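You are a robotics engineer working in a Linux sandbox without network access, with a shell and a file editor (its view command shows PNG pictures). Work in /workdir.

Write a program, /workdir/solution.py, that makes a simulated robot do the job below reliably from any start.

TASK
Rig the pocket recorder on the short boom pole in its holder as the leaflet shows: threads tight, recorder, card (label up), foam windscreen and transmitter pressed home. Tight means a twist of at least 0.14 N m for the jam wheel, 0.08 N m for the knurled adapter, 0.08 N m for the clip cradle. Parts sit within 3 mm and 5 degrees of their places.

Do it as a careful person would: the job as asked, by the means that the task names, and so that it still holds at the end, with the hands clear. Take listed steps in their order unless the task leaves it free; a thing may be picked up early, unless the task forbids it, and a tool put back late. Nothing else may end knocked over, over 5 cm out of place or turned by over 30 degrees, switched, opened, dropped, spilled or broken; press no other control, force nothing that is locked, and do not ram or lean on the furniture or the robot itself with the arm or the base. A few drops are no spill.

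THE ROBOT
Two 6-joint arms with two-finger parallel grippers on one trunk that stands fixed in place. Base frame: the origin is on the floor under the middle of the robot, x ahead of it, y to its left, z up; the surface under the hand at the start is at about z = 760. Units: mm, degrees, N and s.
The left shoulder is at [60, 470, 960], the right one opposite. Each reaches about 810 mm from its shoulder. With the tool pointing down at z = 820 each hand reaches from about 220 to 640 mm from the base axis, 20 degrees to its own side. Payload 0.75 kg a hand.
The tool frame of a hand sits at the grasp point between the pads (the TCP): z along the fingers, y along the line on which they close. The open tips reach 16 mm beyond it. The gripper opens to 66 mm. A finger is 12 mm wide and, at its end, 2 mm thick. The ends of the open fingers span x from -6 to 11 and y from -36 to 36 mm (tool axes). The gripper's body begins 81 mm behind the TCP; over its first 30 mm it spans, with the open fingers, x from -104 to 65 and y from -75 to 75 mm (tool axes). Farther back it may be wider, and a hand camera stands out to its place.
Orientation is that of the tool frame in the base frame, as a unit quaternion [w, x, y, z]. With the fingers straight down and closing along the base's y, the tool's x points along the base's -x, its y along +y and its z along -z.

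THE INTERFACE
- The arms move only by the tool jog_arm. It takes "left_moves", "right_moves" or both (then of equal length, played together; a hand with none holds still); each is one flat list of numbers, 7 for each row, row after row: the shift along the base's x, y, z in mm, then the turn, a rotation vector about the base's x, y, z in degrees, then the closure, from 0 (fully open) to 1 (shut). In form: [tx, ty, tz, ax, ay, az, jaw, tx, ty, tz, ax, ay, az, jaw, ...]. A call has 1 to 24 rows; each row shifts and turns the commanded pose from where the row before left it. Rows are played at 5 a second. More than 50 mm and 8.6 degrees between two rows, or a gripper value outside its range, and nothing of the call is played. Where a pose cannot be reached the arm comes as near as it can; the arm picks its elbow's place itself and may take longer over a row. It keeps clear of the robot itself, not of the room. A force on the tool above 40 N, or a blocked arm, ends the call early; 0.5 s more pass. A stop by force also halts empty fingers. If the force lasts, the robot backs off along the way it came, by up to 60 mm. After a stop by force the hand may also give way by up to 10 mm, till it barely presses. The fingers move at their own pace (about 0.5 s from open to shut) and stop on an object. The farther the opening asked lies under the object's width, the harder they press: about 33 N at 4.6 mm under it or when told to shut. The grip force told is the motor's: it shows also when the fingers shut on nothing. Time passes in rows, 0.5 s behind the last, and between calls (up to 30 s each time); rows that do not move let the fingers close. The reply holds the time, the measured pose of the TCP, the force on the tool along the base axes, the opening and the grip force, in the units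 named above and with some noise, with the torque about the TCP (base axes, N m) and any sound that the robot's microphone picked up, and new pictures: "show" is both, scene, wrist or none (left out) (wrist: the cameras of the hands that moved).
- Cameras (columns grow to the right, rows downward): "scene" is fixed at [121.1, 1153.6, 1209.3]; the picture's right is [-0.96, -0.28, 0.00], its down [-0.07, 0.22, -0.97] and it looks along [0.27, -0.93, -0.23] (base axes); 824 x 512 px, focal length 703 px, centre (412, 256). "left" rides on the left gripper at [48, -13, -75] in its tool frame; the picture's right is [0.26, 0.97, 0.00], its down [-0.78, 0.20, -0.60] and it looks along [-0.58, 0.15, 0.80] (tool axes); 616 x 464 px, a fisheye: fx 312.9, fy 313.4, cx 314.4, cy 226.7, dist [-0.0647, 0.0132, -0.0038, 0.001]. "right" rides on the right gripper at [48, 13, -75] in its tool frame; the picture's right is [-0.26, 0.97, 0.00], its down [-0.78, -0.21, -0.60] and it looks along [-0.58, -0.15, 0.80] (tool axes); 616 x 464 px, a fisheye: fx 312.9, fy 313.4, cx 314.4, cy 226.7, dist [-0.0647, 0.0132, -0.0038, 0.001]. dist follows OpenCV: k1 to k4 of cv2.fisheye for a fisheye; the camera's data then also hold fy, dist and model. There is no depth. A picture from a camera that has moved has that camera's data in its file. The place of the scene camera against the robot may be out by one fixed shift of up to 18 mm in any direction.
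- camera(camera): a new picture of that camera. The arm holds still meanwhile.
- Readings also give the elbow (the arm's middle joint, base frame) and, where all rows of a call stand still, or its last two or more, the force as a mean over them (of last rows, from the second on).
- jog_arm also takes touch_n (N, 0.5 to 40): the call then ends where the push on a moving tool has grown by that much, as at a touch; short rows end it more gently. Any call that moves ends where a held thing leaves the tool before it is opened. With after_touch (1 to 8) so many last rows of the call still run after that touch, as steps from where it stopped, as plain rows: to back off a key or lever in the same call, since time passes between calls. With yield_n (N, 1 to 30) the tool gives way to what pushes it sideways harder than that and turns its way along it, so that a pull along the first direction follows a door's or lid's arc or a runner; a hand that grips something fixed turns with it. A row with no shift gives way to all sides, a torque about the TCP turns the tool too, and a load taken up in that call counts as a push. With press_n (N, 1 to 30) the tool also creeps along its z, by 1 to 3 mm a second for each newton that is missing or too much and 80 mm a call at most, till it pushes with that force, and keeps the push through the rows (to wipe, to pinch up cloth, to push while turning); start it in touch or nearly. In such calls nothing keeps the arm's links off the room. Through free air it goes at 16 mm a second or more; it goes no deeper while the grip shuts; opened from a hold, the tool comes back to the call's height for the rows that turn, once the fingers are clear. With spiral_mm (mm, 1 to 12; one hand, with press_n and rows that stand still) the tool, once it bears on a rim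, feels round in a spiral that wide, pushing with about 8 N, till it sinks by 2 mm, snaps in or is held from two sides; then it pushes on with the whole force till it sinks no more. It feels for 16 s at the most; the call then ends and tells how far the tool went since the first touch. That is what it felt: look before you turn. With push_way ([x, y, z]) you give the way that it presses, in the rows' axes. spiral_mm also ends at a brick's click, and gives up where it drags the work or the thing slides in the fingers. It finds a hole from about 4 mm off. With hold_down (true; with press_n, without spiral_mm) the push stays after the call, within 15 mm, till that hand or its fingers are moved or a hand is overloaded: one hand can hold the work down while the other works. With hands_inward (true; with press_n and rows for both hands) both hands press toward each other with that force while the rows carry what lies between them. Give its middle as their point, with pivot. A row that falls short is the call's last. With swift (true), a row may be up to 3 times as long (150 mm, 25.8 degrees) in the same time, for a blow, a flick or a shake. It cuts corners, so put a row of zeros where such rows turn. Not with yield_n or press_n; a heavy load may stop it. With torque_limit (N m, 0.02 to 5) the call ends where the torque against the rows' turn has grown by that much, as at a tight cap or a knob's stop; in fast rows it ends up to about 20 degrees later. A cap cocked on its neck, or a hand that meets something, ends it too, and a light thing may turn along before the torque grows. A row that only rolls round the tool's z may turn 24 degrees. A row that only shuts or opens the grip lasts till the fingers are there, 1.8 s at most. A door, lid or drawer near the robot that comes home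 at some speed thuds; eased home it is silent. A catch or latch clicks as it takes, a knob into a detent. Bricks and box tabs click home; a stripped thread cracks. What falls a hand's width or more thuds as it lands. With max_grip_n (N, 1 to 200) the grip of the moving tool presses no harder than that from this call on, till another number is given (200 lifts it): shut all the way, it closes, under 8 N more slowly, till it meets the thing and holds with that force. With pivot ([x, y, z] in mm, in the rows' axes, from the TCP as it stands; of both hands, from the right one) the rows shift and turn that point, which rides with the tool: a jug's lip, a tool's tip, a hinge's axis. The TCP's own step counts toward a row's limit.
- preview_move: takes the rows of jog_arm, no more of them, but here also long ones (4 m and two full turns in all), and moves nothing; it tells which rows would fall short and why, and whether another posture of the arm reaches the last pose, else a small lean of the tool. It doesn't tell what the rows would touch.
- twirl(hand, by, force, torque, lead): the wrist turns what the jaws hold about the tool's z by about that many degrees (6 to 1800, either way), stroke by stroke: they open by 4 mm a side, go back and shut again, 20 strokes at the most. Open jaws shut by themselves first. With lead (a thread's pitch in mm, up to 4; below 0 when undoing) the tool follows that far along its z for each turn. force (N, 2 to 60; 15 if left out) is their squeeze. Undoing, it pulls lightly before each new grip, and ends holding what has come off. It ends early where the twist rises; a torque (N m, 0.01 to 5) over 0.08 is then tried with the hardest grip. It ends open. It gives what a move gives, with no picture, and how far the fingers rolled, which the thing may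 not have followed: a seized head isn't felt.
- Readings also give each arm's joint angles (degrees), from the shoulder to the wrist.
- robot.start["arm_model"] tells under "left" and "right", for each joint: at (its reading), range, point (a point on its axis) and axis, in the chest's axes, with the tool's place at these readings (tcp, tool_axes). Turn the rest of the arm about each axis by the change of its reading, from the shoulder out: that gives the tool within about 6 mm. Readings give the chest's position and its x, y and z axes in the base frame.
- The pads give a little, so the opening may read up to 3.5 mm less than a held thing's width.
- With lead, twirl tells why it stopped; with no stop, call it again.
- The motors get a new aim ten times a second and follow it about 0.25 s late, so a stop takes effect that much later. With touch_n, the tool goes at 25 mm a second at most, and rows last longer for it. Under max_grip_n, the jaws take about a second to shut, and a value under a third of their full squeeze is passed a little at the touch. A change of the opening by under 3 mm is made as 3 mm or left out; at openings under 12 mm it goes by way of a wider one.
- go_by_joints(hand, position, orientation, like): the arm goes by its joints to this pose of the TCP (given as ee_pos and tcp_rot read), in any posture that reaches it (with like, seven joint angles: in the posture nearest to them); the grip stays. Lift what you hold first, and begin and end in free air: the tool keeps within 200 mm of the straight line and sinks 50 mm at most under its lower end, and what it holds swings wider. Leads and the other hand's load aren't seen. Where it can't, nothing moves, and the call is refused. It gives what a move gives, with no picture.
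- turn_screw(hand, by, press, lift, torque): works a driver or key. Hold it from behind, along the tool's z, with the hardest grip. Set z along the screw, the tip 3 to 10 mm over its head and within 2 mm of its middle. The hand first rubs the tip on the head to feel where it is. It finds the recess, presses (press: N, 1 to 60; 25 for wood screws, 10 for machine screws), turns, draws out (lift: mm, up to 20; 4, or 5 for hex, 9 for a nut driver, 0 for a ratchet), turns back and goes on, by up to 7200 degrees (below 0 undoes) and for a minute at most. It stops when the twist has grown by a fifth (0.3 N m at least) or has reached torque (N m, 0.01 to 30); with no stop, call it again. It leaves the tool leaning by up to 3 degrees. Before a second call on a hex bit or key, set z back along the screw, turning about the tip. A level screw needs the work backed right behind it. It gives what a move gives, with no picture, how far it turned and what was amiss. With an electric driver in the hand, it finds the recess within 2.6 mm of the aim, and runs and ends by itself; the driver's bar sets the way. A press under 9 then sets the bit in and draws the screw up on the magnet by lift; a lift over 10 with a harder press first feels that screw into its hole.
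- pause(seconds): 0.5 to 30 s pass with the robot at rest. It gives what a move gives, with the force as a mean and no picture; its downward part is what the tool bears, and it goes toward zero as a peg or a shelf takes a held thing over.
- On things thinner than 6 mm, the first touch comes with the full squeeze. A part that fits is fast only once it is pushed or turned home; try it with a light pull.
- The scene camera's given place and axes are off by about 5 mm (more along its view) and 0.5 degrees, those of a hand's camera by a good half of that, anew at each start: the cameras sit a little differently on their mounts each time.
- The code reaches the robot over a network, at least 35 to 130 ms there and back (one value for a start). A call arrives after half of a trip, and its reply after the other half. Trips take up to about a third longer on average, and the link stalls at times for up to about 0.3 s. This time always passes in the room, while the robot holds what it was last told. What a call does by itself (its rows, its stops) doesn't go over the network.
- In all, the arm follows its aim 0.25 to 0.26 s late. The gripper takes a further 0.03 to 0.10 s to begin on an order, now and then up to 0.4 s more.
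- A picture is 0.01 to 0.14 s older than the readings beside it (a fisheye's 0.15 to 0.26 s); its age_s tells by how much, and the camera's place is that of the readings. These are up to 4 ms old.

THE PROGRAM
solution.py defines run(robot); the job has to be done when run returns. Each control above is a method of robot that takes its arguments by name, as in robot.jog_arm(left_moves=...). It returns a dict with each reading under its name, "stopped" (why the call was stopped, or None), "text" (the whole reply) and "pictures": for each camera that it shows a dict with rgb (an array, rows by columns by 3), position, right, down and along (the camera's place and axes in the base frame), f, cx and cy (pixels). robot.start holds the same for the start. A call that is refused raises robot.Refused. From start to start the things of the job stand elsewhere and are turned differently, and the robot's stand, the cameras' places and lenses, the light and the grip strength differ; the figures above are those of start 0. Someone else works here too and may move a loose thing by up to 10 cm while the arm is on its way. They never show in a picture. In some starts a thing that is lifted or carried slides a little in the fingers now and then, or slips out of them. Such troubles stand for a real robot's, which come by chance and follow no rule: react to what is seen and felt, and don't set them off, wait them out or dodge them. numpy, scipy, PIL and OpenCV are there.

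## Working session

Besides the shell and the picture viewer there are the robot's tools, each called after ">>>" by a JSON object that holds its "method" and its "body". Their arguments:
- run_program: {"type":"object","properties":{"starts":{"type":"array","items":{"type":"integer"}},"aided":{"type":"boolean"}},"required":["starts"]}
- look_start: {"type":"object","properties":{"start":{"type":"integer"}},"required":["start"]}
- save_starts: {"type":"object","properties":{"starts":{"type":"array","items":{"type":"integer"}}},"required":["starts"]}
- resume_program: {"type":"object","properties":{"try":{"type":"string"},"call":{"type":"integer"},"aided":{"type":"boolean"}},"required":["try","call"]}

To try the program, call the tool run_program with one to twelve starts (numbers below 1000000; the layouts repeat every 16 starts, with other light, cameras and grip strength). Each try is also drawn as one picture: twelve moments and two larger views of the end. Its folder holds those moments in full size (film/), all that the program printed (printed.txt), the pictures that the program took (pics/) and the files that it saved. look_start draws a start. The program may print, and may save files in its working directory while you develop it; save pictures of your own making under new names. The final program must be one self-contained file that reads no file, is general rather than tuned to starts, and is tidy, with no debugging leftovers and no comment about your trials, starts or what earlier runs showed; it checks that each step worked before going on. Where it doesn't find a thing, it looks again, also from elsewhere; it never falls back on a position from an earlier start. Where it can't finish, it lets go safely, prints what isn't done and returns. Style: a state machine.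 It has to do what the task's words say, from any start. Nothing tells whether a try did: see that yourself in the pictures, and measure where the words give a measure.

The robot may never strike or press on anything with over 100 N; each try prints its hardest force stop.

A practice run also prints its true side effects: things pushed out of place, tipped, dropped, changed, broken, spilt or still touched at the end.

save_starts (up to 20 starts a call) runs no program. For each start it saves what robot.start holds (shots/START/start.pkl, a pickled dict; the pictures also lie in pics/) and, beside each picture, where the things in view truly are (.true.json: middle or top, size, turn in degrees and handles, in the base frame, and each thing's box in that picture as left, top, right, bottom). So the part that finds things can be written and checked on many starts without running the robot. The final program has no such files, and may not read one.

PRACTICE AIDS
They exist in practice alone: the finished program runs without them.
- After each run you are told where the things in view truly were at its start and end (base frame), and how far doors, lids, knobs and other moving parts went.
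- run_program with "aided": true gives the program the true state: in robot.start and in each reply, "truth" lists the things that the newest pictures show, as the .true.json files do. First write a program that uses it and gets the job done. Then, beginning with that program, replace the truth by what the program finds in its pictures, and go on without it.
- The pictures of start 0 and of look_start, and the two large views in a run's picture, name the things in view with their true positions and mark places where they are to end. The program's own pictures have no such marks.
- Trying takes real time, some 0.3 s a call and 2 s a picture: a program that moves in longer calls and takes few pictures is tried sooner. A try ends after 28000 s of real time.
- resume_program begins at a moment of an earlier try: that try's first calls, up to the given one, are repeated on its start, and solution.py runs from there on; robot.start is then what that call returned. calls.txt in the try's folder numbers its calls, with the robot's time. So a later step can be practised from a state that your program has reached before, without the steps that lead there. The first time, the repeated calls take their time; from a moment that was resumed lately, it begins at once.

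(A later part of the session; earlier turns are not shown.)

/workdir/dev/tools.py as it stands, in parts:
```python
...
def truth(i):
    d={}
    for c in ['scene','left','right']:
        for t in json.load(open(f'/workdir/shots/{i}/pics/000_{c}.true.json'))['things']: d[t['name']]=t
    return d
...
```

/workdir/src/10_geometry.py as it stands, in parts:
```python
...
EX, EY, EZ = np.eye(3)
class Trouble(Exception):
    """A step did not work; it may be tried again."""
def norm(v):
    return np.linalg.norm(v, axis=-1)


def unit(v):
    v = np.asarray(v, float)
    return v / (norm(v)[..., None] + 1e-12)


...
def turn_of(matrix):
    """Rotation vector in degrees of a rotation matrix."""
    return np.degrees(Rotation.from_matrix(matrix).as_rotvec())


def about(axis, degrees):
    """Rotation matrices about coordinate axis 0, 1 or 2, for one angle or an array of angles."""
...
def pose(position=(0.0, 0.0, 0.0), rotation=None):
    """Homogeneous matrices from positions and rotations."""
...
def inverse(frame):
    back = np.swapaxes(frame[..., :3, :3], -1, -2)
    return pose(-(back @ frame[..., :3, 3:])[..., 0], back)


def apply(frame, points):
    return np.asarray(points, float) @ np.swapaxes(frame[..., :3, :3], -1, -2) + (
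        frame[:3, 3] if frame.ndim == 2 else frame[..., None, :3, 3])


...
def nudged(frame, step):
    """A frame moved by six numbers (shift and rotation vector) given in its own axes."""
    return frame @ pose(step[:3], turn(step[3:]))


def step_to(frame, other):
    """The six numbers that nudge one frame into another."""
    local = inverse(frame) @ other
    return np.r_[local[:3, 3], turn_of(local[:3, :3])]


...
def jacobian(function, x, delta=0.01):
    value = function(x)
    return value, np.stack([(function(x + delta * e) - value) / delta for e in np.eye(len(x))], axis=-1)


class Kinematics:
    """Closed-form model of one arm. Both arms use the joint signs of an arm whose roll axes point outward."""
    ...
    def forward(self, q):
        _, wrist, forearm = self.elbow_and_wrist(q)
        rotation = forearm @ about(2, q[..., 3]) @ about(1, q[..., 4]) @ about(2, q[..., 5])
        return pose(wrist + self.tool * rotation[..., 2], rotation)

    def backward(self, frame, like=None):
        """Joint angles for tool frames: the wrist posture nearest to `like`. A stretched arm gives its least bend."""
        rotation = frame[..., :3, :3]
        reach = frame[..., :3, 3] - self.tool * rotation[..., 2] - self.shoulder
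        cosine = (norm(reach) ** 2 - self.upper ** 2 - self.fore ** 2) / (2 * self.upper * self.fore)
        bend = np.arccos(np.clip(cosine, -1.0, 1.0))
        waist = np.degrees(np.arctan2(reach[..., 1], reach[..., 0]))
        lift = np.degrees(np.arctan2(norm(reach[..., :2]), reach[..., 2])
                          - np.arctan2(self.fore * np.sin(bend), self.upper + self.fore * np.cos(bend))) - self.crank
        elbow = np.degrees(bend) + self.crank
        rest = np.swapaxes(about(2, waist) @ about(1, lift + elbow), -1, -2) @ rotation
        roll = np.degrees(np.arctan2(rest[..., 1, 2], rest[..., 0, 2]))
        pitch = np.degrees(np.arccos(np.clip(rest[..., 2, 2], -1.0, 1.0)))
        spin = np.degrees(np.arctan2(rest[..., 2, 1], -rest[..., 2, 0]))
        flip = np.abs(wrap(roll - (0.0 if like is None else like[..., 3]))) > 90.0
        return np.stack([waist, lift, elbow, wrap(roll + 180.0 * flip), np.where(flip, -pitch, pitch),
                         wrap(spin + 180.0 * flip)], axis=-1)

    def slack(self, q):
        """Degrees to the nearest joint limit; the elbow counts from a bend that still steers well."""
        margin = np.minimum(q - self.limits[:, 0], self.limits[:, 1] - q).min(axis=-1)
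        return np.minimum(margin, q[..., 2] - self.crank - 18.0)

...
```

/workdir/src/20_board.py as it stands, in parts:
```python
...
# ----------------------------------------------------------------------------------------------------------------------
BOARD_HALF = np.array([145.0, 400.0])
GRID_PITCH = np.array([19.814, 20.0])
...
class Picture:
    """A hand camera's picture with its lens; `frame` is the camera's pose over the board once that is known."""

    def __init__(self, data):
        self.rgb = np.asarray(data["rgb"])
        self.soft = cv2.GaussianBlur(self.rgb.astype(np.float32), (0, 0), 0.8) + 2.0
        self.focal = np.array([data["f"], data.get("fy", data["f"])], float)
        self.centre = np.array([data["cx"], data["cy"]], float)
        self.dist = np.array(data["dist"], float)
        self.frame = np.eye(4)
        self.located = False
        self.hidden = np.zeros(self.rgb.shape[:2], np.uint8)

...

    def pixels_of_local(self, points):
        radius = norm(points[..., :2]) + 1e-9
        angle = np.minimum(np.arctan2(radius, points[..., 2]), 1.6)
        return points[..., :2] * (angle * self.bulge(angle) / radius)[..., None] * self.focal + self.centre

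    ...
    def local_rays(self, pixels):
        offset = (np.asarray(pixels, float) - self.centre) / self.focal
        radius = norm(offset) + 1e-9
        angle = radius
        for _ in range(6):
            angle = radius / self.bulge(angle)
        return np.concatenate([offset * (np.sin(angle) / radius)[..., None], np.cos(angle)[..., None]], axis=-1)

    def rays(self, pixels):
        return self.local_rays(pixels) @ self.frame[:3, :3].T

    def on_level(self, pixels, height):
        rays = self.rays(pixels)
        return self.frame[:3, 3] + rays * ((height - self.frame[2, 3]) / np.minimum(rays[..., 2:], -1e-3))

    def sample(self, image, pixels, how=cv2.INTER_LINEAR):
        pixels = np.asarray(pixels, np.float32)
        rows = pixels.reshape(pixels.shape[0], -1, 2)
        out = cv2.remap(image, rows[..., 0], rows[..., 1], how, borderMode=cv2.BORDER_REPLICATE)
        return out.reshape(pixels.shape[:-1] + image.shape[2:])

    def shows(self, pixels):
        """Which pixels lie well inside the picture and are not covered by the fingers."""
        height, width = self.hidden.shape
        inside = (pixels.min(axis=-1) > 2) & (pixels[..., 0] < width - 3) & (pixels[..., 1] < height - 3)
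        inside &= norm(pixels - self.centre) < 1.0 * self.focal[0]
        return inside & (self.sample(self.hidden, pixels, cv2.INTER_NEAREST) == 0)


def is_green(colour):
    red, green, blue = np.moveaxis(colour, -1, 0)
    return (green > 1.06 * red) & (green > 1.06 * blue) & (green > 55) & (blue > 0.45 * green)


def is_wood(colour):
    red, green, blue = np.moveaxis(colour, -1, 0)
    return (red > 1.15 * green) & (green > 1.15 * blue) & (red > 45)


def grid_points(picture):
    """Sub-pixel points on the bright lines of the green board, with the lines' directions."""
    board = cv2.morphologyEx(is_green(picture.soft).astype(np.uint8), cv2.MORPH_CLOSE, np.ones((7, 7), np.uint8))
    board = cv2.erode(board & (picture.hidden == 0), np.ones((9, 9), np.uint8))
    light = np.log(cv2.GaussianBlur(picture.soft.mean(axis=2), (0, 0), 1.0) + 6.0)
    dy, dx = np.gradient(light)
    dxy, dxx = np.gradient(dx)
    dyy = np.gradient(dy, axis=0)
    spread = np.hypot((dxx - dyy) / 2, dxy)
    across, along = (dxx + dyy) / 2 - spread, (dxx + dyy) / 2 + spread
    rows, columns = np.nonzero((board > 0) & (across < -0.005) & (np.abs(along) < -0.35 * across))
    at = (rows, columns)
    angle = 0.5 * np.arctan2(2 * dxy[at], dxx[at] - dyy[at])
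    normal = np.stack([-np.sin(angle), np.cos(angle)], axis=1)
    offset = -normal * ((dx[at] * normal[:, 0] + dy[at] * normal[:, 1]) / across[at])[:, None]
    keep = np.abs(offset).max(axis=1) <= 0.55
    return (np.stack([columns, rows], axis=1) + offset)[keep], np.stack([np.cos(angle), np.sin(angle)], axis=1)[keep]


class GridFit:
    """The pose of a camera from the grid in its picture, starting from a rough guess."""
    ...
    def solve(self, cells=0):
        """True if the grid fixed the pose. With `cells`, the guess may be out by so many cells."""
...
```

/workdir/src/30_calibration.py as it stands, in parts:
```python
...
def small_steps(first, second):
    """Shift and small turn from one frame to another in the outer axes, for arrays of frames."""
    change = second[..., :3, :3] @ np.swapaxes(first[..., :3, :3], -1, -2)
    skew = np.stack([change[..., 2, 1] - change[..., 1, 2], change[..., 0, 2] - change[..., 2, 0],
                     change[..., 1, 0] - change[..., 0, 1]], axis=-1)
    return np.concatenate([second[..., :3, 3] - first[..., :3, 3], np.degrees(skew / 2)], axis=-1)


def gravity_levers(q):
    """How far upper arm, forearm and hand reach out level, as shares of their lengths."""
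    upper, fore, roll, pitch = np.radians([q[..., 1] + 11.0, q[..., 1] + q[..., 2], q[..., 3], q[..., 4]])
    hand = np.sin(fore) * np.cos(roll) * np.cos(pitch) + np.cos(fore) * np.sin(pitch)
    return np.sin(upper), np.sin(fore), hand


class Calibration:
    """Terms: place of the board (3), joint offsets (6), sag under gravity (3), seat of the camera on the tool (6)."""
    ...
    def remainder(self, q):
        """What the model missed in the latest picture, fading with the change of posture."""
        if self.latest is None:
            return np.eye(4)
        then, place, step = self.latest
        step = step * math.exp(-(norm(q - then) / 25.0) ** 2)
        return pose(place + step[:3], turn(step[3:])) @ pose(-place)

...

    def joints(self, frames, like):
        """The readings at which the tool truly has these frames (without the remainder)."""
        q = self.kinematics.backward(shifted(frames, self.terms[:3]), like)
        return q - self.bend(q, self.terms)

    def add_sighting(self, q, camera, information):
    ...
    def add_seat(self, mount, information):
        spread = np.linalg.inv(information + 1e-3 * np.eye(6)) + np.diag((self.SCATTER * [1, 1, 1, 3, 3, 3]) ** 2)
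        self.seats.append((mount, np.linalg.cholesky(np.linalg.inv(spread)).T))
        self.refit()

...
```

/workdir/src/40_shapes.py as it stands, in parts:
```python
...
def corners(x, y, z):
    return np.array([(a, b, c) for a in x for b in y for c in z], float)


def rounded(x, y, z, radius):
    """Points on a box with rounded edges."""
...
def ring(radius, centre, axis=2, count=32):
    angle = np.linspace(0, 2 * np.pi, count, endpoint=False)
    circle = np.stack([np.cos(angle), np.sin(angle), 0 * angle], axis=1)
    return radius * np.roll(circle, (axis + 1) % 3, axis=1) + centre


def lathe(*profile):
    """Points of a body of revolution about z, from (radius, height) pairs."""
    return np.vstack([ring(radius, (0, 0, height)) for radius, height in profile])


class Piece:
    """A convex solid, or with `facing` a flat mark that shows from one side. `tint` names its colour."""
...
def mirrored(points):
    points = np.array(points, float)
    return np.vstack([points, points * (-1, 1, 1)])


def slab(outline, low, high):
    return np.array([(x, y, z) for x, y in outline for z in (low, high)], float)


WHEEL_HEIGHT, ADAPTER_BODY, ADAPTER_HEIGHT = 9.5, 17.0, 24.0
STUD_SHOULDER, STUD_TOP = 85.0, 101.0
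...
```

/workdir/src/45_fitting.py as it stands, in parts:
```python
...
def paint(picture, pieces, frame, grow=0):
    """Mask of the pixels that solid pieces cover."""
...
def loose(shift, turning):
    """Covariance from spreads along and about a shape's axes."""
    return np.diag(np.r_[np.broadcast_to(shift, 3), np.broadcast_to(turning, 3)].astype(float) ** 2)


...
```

View /tmp/a.png

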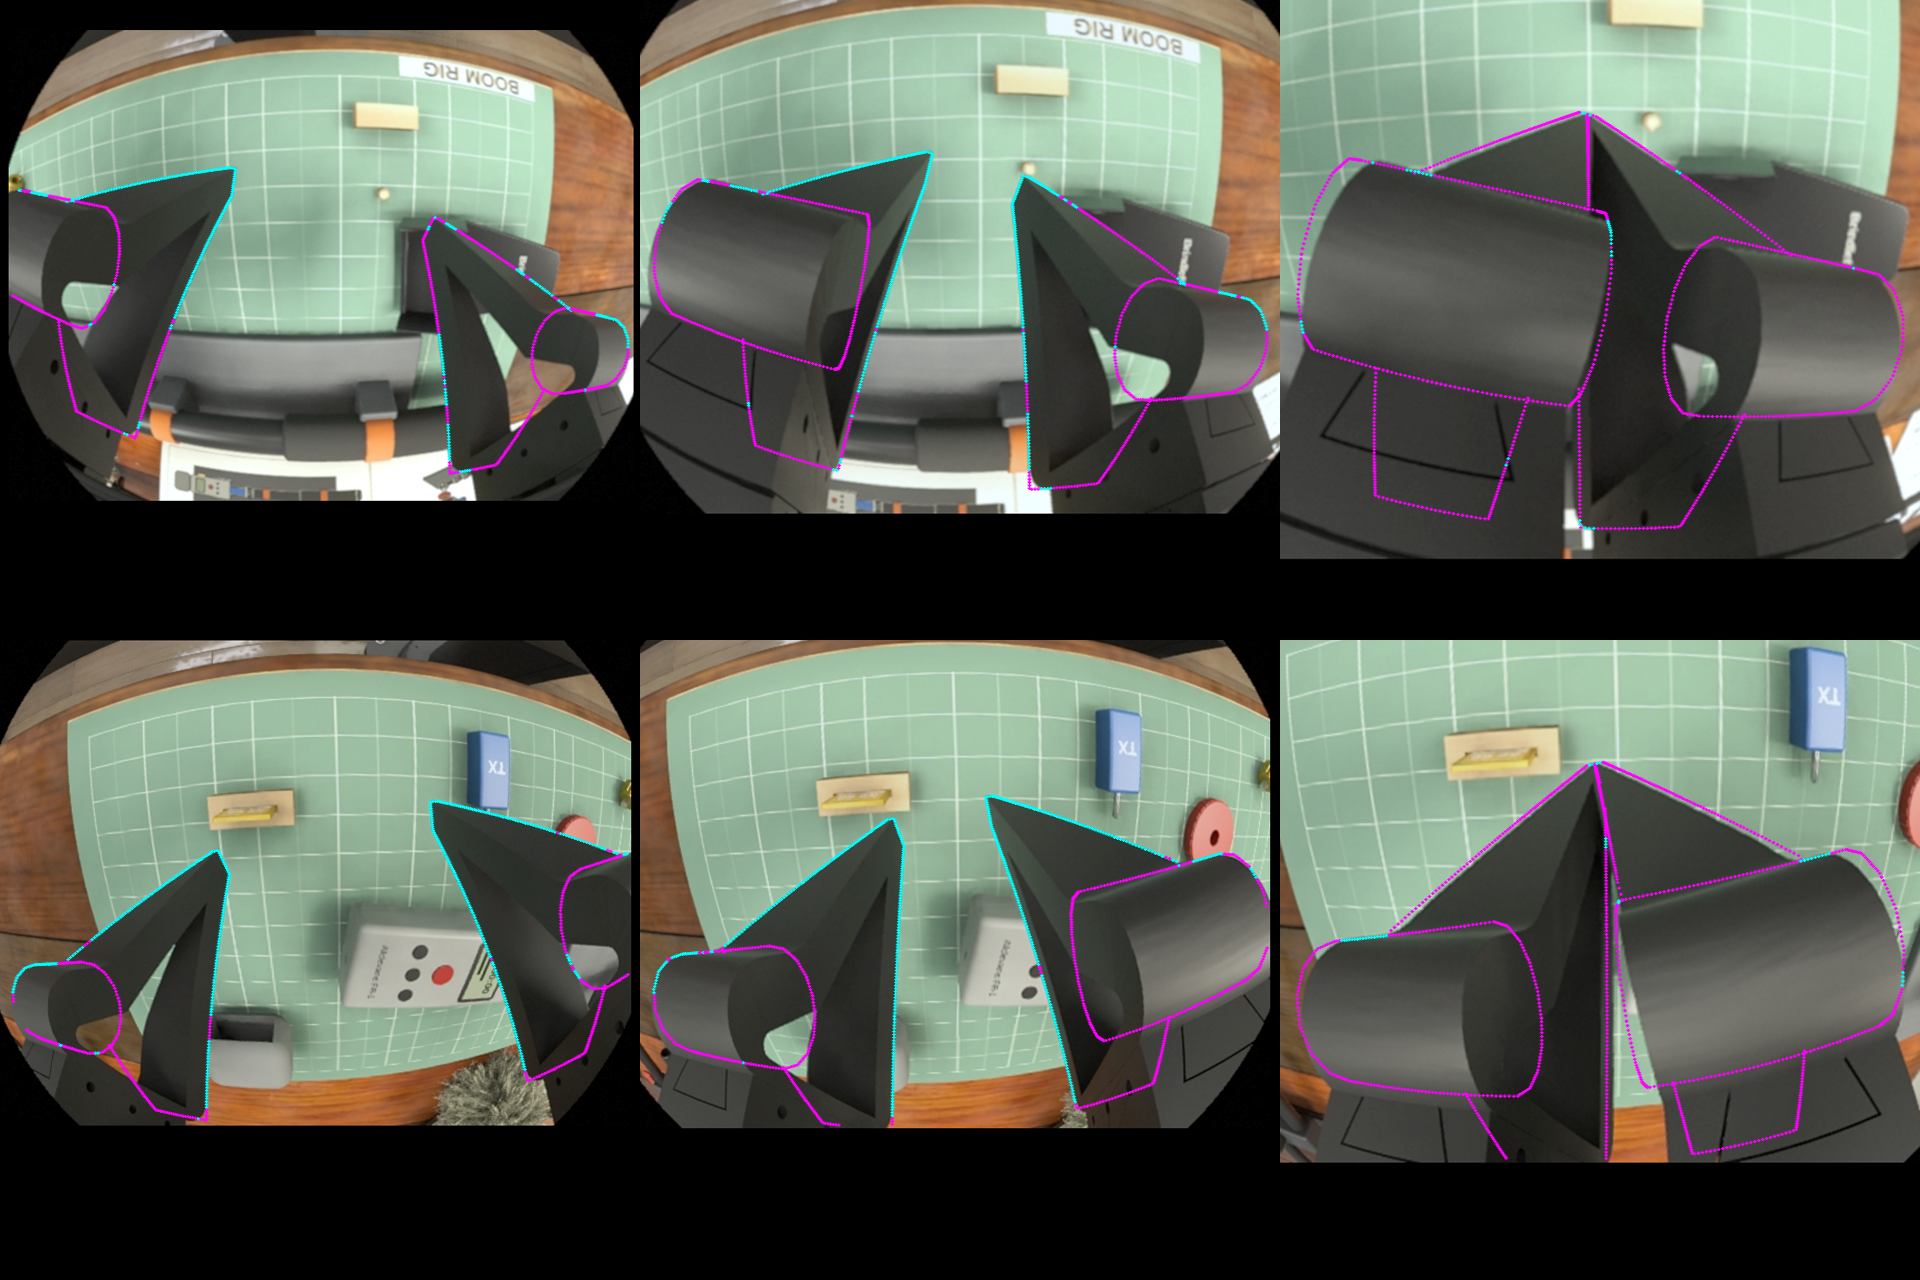

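```bash
cd /workdir; python - <<'E'
import re
s=open('src/10_geometry.py').read()
a=s.index('    def backward('); b=s.index('        rotation = frame[..., :3, :3]\n        reach')
s=s[:a]+'''    def backward(self, frame):
        """Joint angles for tool frames, always with the wrist bent the same way. Beyond reach the arm is stretched."""
'''+s[b:]
a=s.index('        flip = np.abs('); b=s.index('    def slack')
s=s[:a]+'''        return np.stack([waist, lift, elbow, roll, pitch, spin], axis=-1)

'''+s[b:]
s=s.replace('''the elbow counts from a bend that still steers well."""''','''elbow and wrist count from bends that still steer well."""''')
s=s.replace("return np.minimum(margin, q[..., 2] - self.crank - 18.0)","return np.minimum(margin, np.minimum(q[..., 2] - self.crank - 16.0, q[..., 4] - 10.0))")
open('src/10_geometry.py','w').write(s)
s=open('src/30_calibration.py').read()
s=s.replace("def joints(self, frames, like):","def joints(self, frames):").replace("self.terms[:3]), like)","self.terms[:3]))")
open('src/30_calibration.py','w').write(s)
s=open('src/40_shapes.py').read()
a=s.index('WHEEL_HEIGHT, ADAPTER_BODY')
s=s[:a]+'''WHEEL_HEIGHT, ADAPTER_BODY, ADAPTER_HEIGHT = 9.2, 16.8, 23.6
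STUD_SHOULDER, STUD_TOP = 85.7, 101.2
CRADLE_FLOOR = 19.5
SLOT = np.array([26.0, 23.5, 16.5])
JACK = np.array([0.0, -55.0, 17.9])

SHAPES = {
    # Origin on the board, below the stud.
    "stud": [Piece(lathe((4.8, STUD_SHOULDER), (4.8, STUD_TOP)), "any"),
             Piece(lathe((8.5, 56.4), (8.5, STUD_SHOULDER - 0.7), (7.8, STUD_SHOULDER)), "any"),
             Piece(ring(4.7, (0, 0, STUD_TOP)), "any", EZ),
             Piece(rounded((-10.5, 10.5), (-13.7, 13.7), (28.4, 56.4), 3.5), "dark")],
    # Origin in the middle of the lower face.
    "wheel": [Piece(lathe((22.9, 0), (23.95, 1), (23.95, WHEEL_HEIGHT - 1), (22.9, WHEEL_HEIGHT)), "red"),
              Piece(ring(4.9, (0, 0, WHEEL_HEIGHT)), "any", EZ), Piece(ring(4.9, (0, 0, 0)), "any", -EZ)],
    # Origin in the mouth of the bore, z toward the screw.
    "adapter": [Piece(lathe((8.5, 0), (9.1, 0.6), (9.1, ADAPTER_BODY - 0.6), (8.5, ADAPTER_BODY)), "brass"),
                Piece(lathe((3.0, ADAPTER_BODY), (3.0, ADAPTER_HEIGHT)), "steel"),
                Piece(ring(4.8, (0, 0, 0)), "dark", -EZ)],
    # Origin in the mouth of the threaded boss, y toward the nose.
    "cradle": [Piece(mirrored(slab([(29.2, -49.6), (29.2, -16), (16.5, 42), (15.2, 44.3), (12.3, 45.5)],
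                                   CRADLE_FLOOR - 3.5, CRADLE_FLOOR)), "dark"),
               Piece(corners((27.2, 29.2), (-49.6, -16), (CRADLE_FLOOR - 3.5, 38.5)), "dark"),
               Piece(corners((-27.2, -29.2), (-49.6, -16), (CRADLE_FLOOR - 3.5, 38.5)), "dark"),
               Piece(corners((-29.2, 29.2), (-49.6, -47.4), (CRADLE_FLOOR - 3.5, CRADLE_FLOOR + 4)), "dark"),
               Piece(lathe((10, 0), (10, CRADLE_FLOOR - 3)), "dark")],
    # Origin in the middle of the underside, y toward the microphones.
    "recorder": [Piece(rounded((-26, 26), (-55.1, 55.1), (0, 30.2), 3.9), "pale"),
                 Piece(corners((-19.5, 19.5), (55, 59.5), (4, 26)), "dark"),
                 Piece(corners((-20.9, 20.9), (13.6, 41.3), (30.4,)), "dark", EZ),
                 Piece(corners((-18.3, 18.3), (16.2, 38.8), (30.5,)), "bright", EZ),
                 Piece(ring(6.5, (0, -3.75, 30.5)), "red", EZ)]
    + [Piece(ring(4.1, (x, -21.85, 30.5)), "dark", EZ) for x in (-14.05, 0, 14.05)]
    + [Piece(ring(2.1, JACK - 0.2 * EY, axis=1), "dark", -EY)],
    # Origin in the middle of the leading edge, which goes in along -z; the label faces +y.
    "card": [Piece(corners((-12, 12), (-1.05, 1.05), (0, 32)), "brass")],
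    # Origin in the middle of the mouth, which goes on along -z.
    "foam": [Piece(np.maximum(rounded((-29.2, 29.2), (-21.3, 21.3), (-3, 46.5), 12), (-99, -99, 0)), "pale"),
             Piece(corners((-20.5, 20.5), (-12, 12), (-0.1,)), "dark", -EZ)],
    # Origin at the tip of the plug, which goes in along -z.
    "transmitter": [Piece(rounded((-10, 10), (-8.1, 8.1), (13.8, 53.9), 2.3), "blue"),
                    Piece(lathe((0.8, 0), (1.6, 1.5), (1.6, 13.8)), "steel")],
}
FINGER = [np.array([(-0.8, 0, 14.8), (8.8, 0, 14.8), (-0.8, 1.8, 14.8), (8.8, 1.8, 14.8), (-27.2, 7.5, -57.6),
                    (21, 5, -37), (19.2, 25, -37), (-27.2, 26, -57.6)]),
          np.vstack([ring(8.3, (19.6, y, -49.8), axis=1, count=12) for y in (5.7, 26.5)]),
          corners((-27, 24), (6, 30), (-56, -81))]


def finger_pieces(gap):
    return [Piece((points + (0, gap / 2, 0)) * (1, side, 1), "dark") for points in FINGER for side in (-1, 1)]
'''
open('src/40_shapes.py','w').write(s)
s=open('src/20_board.py').read()
s=s.replace('''        self.dist = np.array(data["dist"], float)
''','''        self.dist = np.array(data["dist"], float) if "dist" in data else None
''').replace('''        radius = norm(offset) + 1e-9
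        angle = radius
''','''        if self.dist is None:
            return unit(np.concatenate([offset, np.ones_like(offset[..., :1])], axis=-1))
        radius = norm(offset) + 1e-9
        angle = radius
''').replace('''"""A hand camera's picture with its lens; `frame` is the camera's pose over the board once that is known."""''','''"""A picture with its lens; `frame` is the camera's pose over the board once that is known."""''')
s=s.replace('''def grid_points(picture):''','''def spots_seen(picture, steepness):
    """Where a thinned set of pixels meets the level of the board, and their colours."""
    rows, columns = np.mgrid[4:picture.rgb.shape[0]:4, 4:picture.rgb.shape[1]:4]
    pixels = np.stack([columns.ravel(), rows.ravel()], axis=1).astype(float)
    keep = picture.shows(pixels) & (picture.rays(pixels)[:, 2] < -steepness)
    return picture.on_level(pixels[keep], 0.0)[:, :2], picture.soft[rows.ravel(), columns.ravel()][keep]


def find_board(start):
    """Rough place of the board in the base frame: the rectangle that best covers the green in the first pictures."""
    cell, low = 10.0, np.array([0.0, -1000.0])
    votes = np.zeros((100, 200), np.float32)
    for data in start["pictures"].values():
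        picture = Picture(data)
        picture.frame = pose(np.array(data["position"]) - BOARD_LEVEL * EZ,
                             np.column_stack([data["right"], data["down"], data["along"]]))
        spots = np.stack(np.meshgrid(*(np.arange(n) + 0.5 for n in votes.shape), indexing="ij"), axis=-1) * cell + low
        local = apply(inverse(picture.frame), np.c_[spots.reshape(-1, 2), np.zeros(votes.size)])
        pixels = picture.pixels_of_local(local)
        colour = picture.sample(picture.soft, pixels)
        good = picture.shows(pixels) & (local[:, 2] > 0) & (picture.frame[2, 3] > 0.3 * norm(local))
        votes += (good * (1.0 * is_green(colour) - 1.0 * is_wood(colour))).reshape(votes.shape)
    size = (2 * BOARD_HALF / cell).astype(int) | 1
    score = cv2.boxFilter(votes, -1, (int(size[1]), int(size[0])), normalize=False, borderType=cv2.BORDER_CONSTANT)
    best = np.argwhere(score >= score.max() - 2.0).mean(axis=0)
    return np.r_[(best + 0.5) * cell + low, BOARD_LEVEL]


def grid_points(picture):''')
a=s.index('def spots_seen'); b=s.index('def find_board'); s=s[:a]+s[b:]
s=s.replace('''    def pixels_of_local(self, points):
''','''    def pixels_of_local(self, points):
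        if self.dist is None:
            return points[..., :2] / np.maximum(points[..., 2:], 1.0) * self.focal + self.centre
''')
s=s.replace("BOARD_HALF = ","BOARD_LEVEL = 771.0\nBOARD_GREEN = np.array([140.0, 180.0, 148.0])\nBOARD_HALF = ",1)
open('src/20_board.py','w').write(s)
E
cat > src/50_room.py <<'E'
# ----------------------------------------------------------------------------------------------------------------------
# What the arms must keep clear of
# ----------------------------------------------------------------------------------------------------------------------
BOUNDS = {"wheel": [((-24, 24), (-10, 10), (0, 9.5)), ((-10, 10), (-24, 24), (0, 9.5)), ((-19, 19), (-19, 19), (0, 9.5))],
          "adapter": [((-9, 9), (-9, 9), (0, 24))],
          "cradle": [((-29.5, 29.5), (-50, -16), (16, 39)), ((-26, 26), (-16, 15), (0, 20)),
                     ((-20, 20), (15, 46), (16, 20))],
          "recorder": [((-26, 26), (-55, 55), (0, 31)), ((-21, 21), (55, 82), (3, 27))],
          "card": [((-12, 12), (-1, 1), (0, 32))],
          "foam": [((-29, 29), (-21, 21), (0, 47))],
          "transmitter": [((-10, 10), (-8, 8), (14, 54)), ((-2, 2), (-2, 2), (0, 14))]}
HOLDER = [((-55, 55), (-54, 300), (0, 9)), ((-22, 22), (-14, 372), (0, 63)), ((-9, 9), (-9, 9), (0, STUD_TOP))]
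CARD_BLOCK = ((-19, 19), (-8, 8), (-2, 14))


def boxes_at(frame, spans):
    """Boxes as (frame of the middle, half sizes)."""
    return [(frame @ pose(np.mean(span, axis=1)), np.ptp(span, axis=1) / 2.0) for span in spans]


def surroundings(board):
    """Table, the things behind the board with the leaning leaflet, and the robot's own stand."""
    return (boxes_at(np.eye(4), [((-2000, 2000), (-2000, 2000), (-200, 0)), ((142, 900), (-2000, 2000), (0, 108))])
            + boxes_at(pose((150, 0, 0), about(1, 18)), [((0, 400), (30, 600), (0, 290))])
            + boxes_at(pose(-board), [((-300, 190), (-700, 700), (0, 790)), ((-60, 170), (-580, -360), (0, 900)),
                                      ((-60, 170), (360, 580), (0, 900))]))


def hand_balls(gap):
    """Balls (x, y, z, radius) in the tool frame that enclose fingers, body and cameras."""
    half = gap / 2
    fingers = [(0.3, half + 1, 14.5, 1.2), (7.7, half + 1, 14.5, 1.2), (-1, half + 3, 7, 2.7), (8, half + 3, 7, 2.7),
               (-2, half + 5, -1, 4.2), (8, half + 5, -1, 4.2), (-5, half + 8, -14, 6.5), (9, half + 8, -14, 6.5),
               (-10, half + 13, -32, 10), (10, half + 13, -32, 10), (-16, half + 17, -56, 13), (17, half + 16, -52, 13),
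               (0, 58, -98, 22), (0, 25, -98, 24), (48, 12, -86, 19)]
    body = [(45, 0, -112, 24), (-82, 0, -104, 25), (-85, 0, -130, 30), (-45, 0, -115, 30), (0, 0, -140, 42),
            (0, 0, -200, 45)]
    return np.array(fingers + [(x, -y, z, r) for x, y, z, r in fingers] + body)


def load_balls(name, seat):
    """Small balls along the edges of a held part, in the tool frame."""
    points = np.vstack([corners(*((low, (low + high) / 2, high) for low, high in span)) for span in BOUNDS[name]])
    return np.c_[apply(seat, points), np.zeros(len(points))]


def clearance(points, radii, boxes):
    """Least gap between sets of balls (... x n x 3) and boxes."""
    least = np.full(points.shape[:-2], 1e3)
    for frame, half in boxes:
        beyond = np.abs((points - frame[:3, 3]) @ frame[:3, :3]) - half
        gap = norm(np.maximum(beyond, 0.0)) + np.minimum(beyond.max(axis=-1), 0.0) - radii
        least = np.minimum(least, gap.min(axis=-1))
    return least


def room_for(frames, balls, boxes):
    return clearance(apply(frames, balls[:, :3]), balls[:, 3], boxes)
E
cat > src/55_hand.py <<'E'
# ----------------------------------------------------------------------------------------------------------------------
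# One arm with its gripper and camera
# ----------------------------------------------------------------------------------------------------------------------
OPEN = 66.0


def sag(q):
    """How far the command must lie from a posture to hold it against gravity."""
    upper, fore, _ = gravity_levers(q)
    none = np.zeros_like(upper)
    return np.stack([none, -0.95 * upper - 0.58 * fore, -0.55 * fore, none, none, none], axis=-1)


def row_between(first, second):
    return np.r_[second[:3, 3] - first[:3, 3], turn_of(second[:3, :3] @ first[:3, :3].T)]


class Hand:
    """Friction gives each joint a dead band round its command; every move takes that band up ahead of the joint."""
    PLAY = np.array([0.25, 0.65, 0.52, 0.23, 0.12, 0.28])
    JUMPINESS = 0.2

    def __init__(self, robot, side, board):
        self.robot, self.side = robot, side
        self.kinematics = Kinematics(robot.start["arm_model"][side], robot.start["chest position"])
        self.calibration = Calibration(self.kinematics, side, board)
        self.read(robot.start)
        self.aim = self.q + sag(self.q)
        self.jaw = OPEN
        self.squeeze = 200.0
        self.gain = np.ones(3, np.float32)
        self.load, self.seat = None, np.eye(4)

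    def read(self, reply):
        self.q = self.kinematics.read(reply, self.side)
        self.gap = reply[self.side + "_finger_gap"]
        self.force = np.array(reply[self.side + "_ft_force"])
        self.moment = np.array(reply[self.side + "_moment"])
        self.stopped, self.text = reply.get("stopped"), reply.get("text", "")

    @property
    def tool(self):
        return self.calibration.tool(self.q)

    def joints(self, frames):
        """Readings for tool frames near the present posture, with what the latest picture showed."""
        return self.calibration.joints(inverse(self.calibration.remainder(self.q)) @ frames)

    def send(self, aims, jaws, **options):
        """Play commanded postures, one to a row (more where a row would be too long). True if all were played."""
        steps, last = [], self.aim
        for aim, jaw in zip(aims, jaws):
            row = row_between(*self.kinematics.forward(np.array([last, aim])))
            count = int(max(norm(row[:3]) / 44.0, norm(row[3:]) / 8.0, np.abs(aim - last).max() / 14.0)) + 1
            steps += [(last + (aim - last) * (k + 1) / count, jaw) for k in range(count)]
            last = aim
        for first in range(0, len(steps), 24):
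            part = steps[first:first + 24]
            postures = np.array([self.aim] + [aim for aim, _ in part])
            frames = self.kinematics.forward(postures)
            rows = [np.r_[row_between(a, b), np.clip(1.0 - jaw / OPEN, 0.0, 1.0)]
                    for a, b, (_, jaw) in zip(frames, frames[1:], part)]
            reply = self.robot.jog_arm(**{self.side + "_moves": [float(x) for x in np.ravel(rows)]}, **options)
            self.read(reply)
            self.aim, self.jaw = part[-1]
            if self.stopped or "as far as the arm can" in self.text:
                self.aim = self.q.copy()
                return False
        self.reply = reply
        return True

    def follow(self, path, jaw=None, free=True, rest=0, **options):
        """Pass through postures, one to a row. In `free` air the outcome corrects what is known of the command."""
        jaw = self.jaw if jaw is None else jaw
        path = np.vstack([self.q, path])
        ways, anchor, way = [], self.q, np.zeros(6)
        for q in path[1:]:
            moving = np.abs(q - anchor) > 0.1
            way, anchor = np.where(moving, np.sign(q - anchor), way), np.where(moving, q, anchor)
            ways.append(way)
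        aims = list(path[1:] + sag(path[1:]) + np.array(ways) * self.PLAY)
        aims = [self.q + sag(self.q) + 0.7 * ways[0] * self.PLAY] + aims + aims[-1:] * rest
        done = self.send(aims, [jaw] * len(aims), **options)
        if done and free:
            offset = self.aim - self.q - sag(self.q)
            went = way * (self.q - path[0]) > 0.15
            lash = np.where(went | (np.ptp(path, axis=0) > 2.0), way * self.PLAY, np.clip(offset, -self.PLAY, self.PLAY))
            self.aim = self.aim + 0.7 * (lash - offset)
        return done

    def line(self, goal, step=10.0, angle=4.0):
        """Postures along the straight way of the tool to a frame."""
        start = self.tool
        change = step_to(start, goal)
        count = int(max(norm(change[:3]) / step, norm(change[3:]) / angle)) + 1
        return self.joints(np.array([nudged(start, change * (k + 1) / count) for k in range(count)]))

    def slide(self, goal, step=10.0, **options):
        path = self.line(goal, step)
        if self.kinematics.slack(path).min() < -8.0:
            raise Trouble("out of reach")
        return self.follow(path, **options)

    def miss(self, goal, point):
        return small_steps(self.tool @ pose(point), goal @ pose(point))

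    def settle(self, goal, point=np.zeros(3), way=EZ, across=0.8, along=1.5, angle=1.5, tries=6):
        """Bring a point of the tool to its place within the tolerances across and along a way, by few joints."""
        metric = np.eye(6) / angle
        metric[:3, :3] = np.outer(way, way) / along + (np.eye(3) - np.outer(way, way)) / across
        for _ in range(tries):
            error = metric @ self.miss(goal, point)
            if norm(error) < 1.2:
                return True
            here = self.tool @ pose(point)
            slope = metric @ jacobian(lambda q: small_steps(here, self.calibration.tool(q) @ pose(point)), self.q)[1]
            choices = []
            for used in corners((0, 1), (0, 1), (0, 1)):
                part = slope * np.r_[used, 1, 1, 1]
                step = np.linalg.solve(part.T @ part + 0.05 * np.eye(6), part.T @ error)
                choices.append((norm(error - part @ step) ** 2 + (norm(part.T[:3]) ** 2).sum() * self.JUMPINESS ** 2 / 2,
                                step))
            if not self.follow([self.q + min(choices, key=lambda choice: choice[0])[1]], rest=1):
                return False
        return norm(metric @ self.miss(goal, point)) < 2.0

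    def wait(self, rows=1, **options):
        return self.send([self.aim] * rows, [self.jaw] * rows, **options)

    def grip(self, jaw, squeeze=200.0):
        """Work the fingers and wait until they stand."""
        self.jaw = jaw
        options = {} if squeeze == self.squeeze else {"max_grip_n": squeeze}
        self.squeeze = squeeze
        for _ in range(4):
            before = self.gap
            self.wait(2, **options)
            if abs(self.gap - jaw) < 1.0 or abs(self.gap - before) < 0.4:
                break

    def look(self, cells=0):
        """A picture with the camera's true pose: from the grid where it shows, else from the joints."""
        self.wait(2)
        picture = Picture(self.robot.camera(camera=self.side)["pictures"][self.side])
        picture.frame = self.tool @ self.calibration.mount
        picture.fingers = picture.hidden = paint(picture, finger_pieces(self.gap), self.tool, 14 if cells else 3)
        if self.load:
            picture.hidden = picture.hidden | paint(picture, SHAPES[self.load], self.tool @ self.seat, 8)
        green = is_green(picture.soft) & (picture.hidden == 0)
        if green.sum() > 8000:
            self.gain = (BOARD_GREEN / np.median(picture.soft[green], axis=0)).astype(np.float32)
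        grid = GridFit(picture, picture.frame)
        if grid.solve(cells):
            doubt = 1.0 + 2.0 * (len(self.calibration.sightings) < 6)
            away = small_steps(picture.frame, grid.frame)
            if cells or (norm(away[:3]) < 5.0 * doubt and norm(away[3:]) < 1.5 * doubt):
                self.calibration.add_sighting(self.q, grid.frame, grid.information)
                picture.frame, picture.located = self.tool @ self.calibration.mount, True
                if grid.support > 400:
                    picture.frame = grid.frame
        picture.soft = picture.soft * self.gain
        picture.hidden = picture.fingers
        picture.tool = picture.frame @ inverse(self.calibration.mount)
        return picture

    def find_fingers(self, picture):
        """Learn from the edges of the open fingers how the camera sits on the tool."""
        masked, picture.hidden = picture.hidden, np.zeros_like(picture.hidden)
        camera = inverse(self.calibration.mount)
        fingers = [Piece(apply(camera, piece.points), "dark") for piece in finger_pieces(self.gap)[:2]]
        fit = Fit([picture], fingers, picture.frame, loose(4.0, 0.5), (24, 16, 10, 6, 4, 3, 2, 2))
        picture.hidden = masked
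        if fit.quality > 0.3:
            mount = inverse(fit.frame @ camera) @ picture.frame
            axes = np.kron(np.eye(2), mount[:3, :3])
            self.calibration.add_seat(mount, axes @ np.linalg.inv(fit.spread) @ axes.T)
        return fit
E
cd dev; cat > t1.py <<'E'
from lib import *
for i in range(16):
    s=start(i); b=np.array(truth(i)['work board']['centre']); print(i,(find_board(s)-b)[:2],end='; ')
E
python t1.py
```

```text
0 [-8. -5.]; 1 [2. 5.]; 2 [-28.  15.]; 3 [-23.  -5.]; 4 [  2. -20.]; 5 [12. 20.]; 6 [ -8. -15.]; 7 [ -8. -15.]; 8 [  2. -25.]; 9 [2. 5.]; 10 [  2. -15.]; 11 [-48.  -5.]; 12 [-18. -25.]; 13 [12.  5.]; 14 [ -8. -30.]; 15 [-8.  5.]; 
```

```bash
cd /workdir; ls; ls src dev; wc -l src/*.py
```

```text
dev
pics
runs
shots
solution.py
src
start0
dev:
arm0.py
base.py
build.py
e1.py
e2.py
e3.py
e4.py
grid0.py
grid1.py
grid2.py
lib.py
loc004.pkl
shapefit.py
t1.py
t2.py
t3.py
t4.py
t5.py
t6.py
t7.py
tools.py

src:
10_geometry.py
20_board.py
30_calibration.py
40_shapes.py
45_fitting.py
50_room.py
55_hand.py
  184 src/10_geometry.py
  230 src/20_board.py
   99 src/30_calibration.py
  119 src/40_shapes.py
  158 src/45_fitting.py
   58 src/50_room.py
  177 src/55_hand.py
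 1025 total
```

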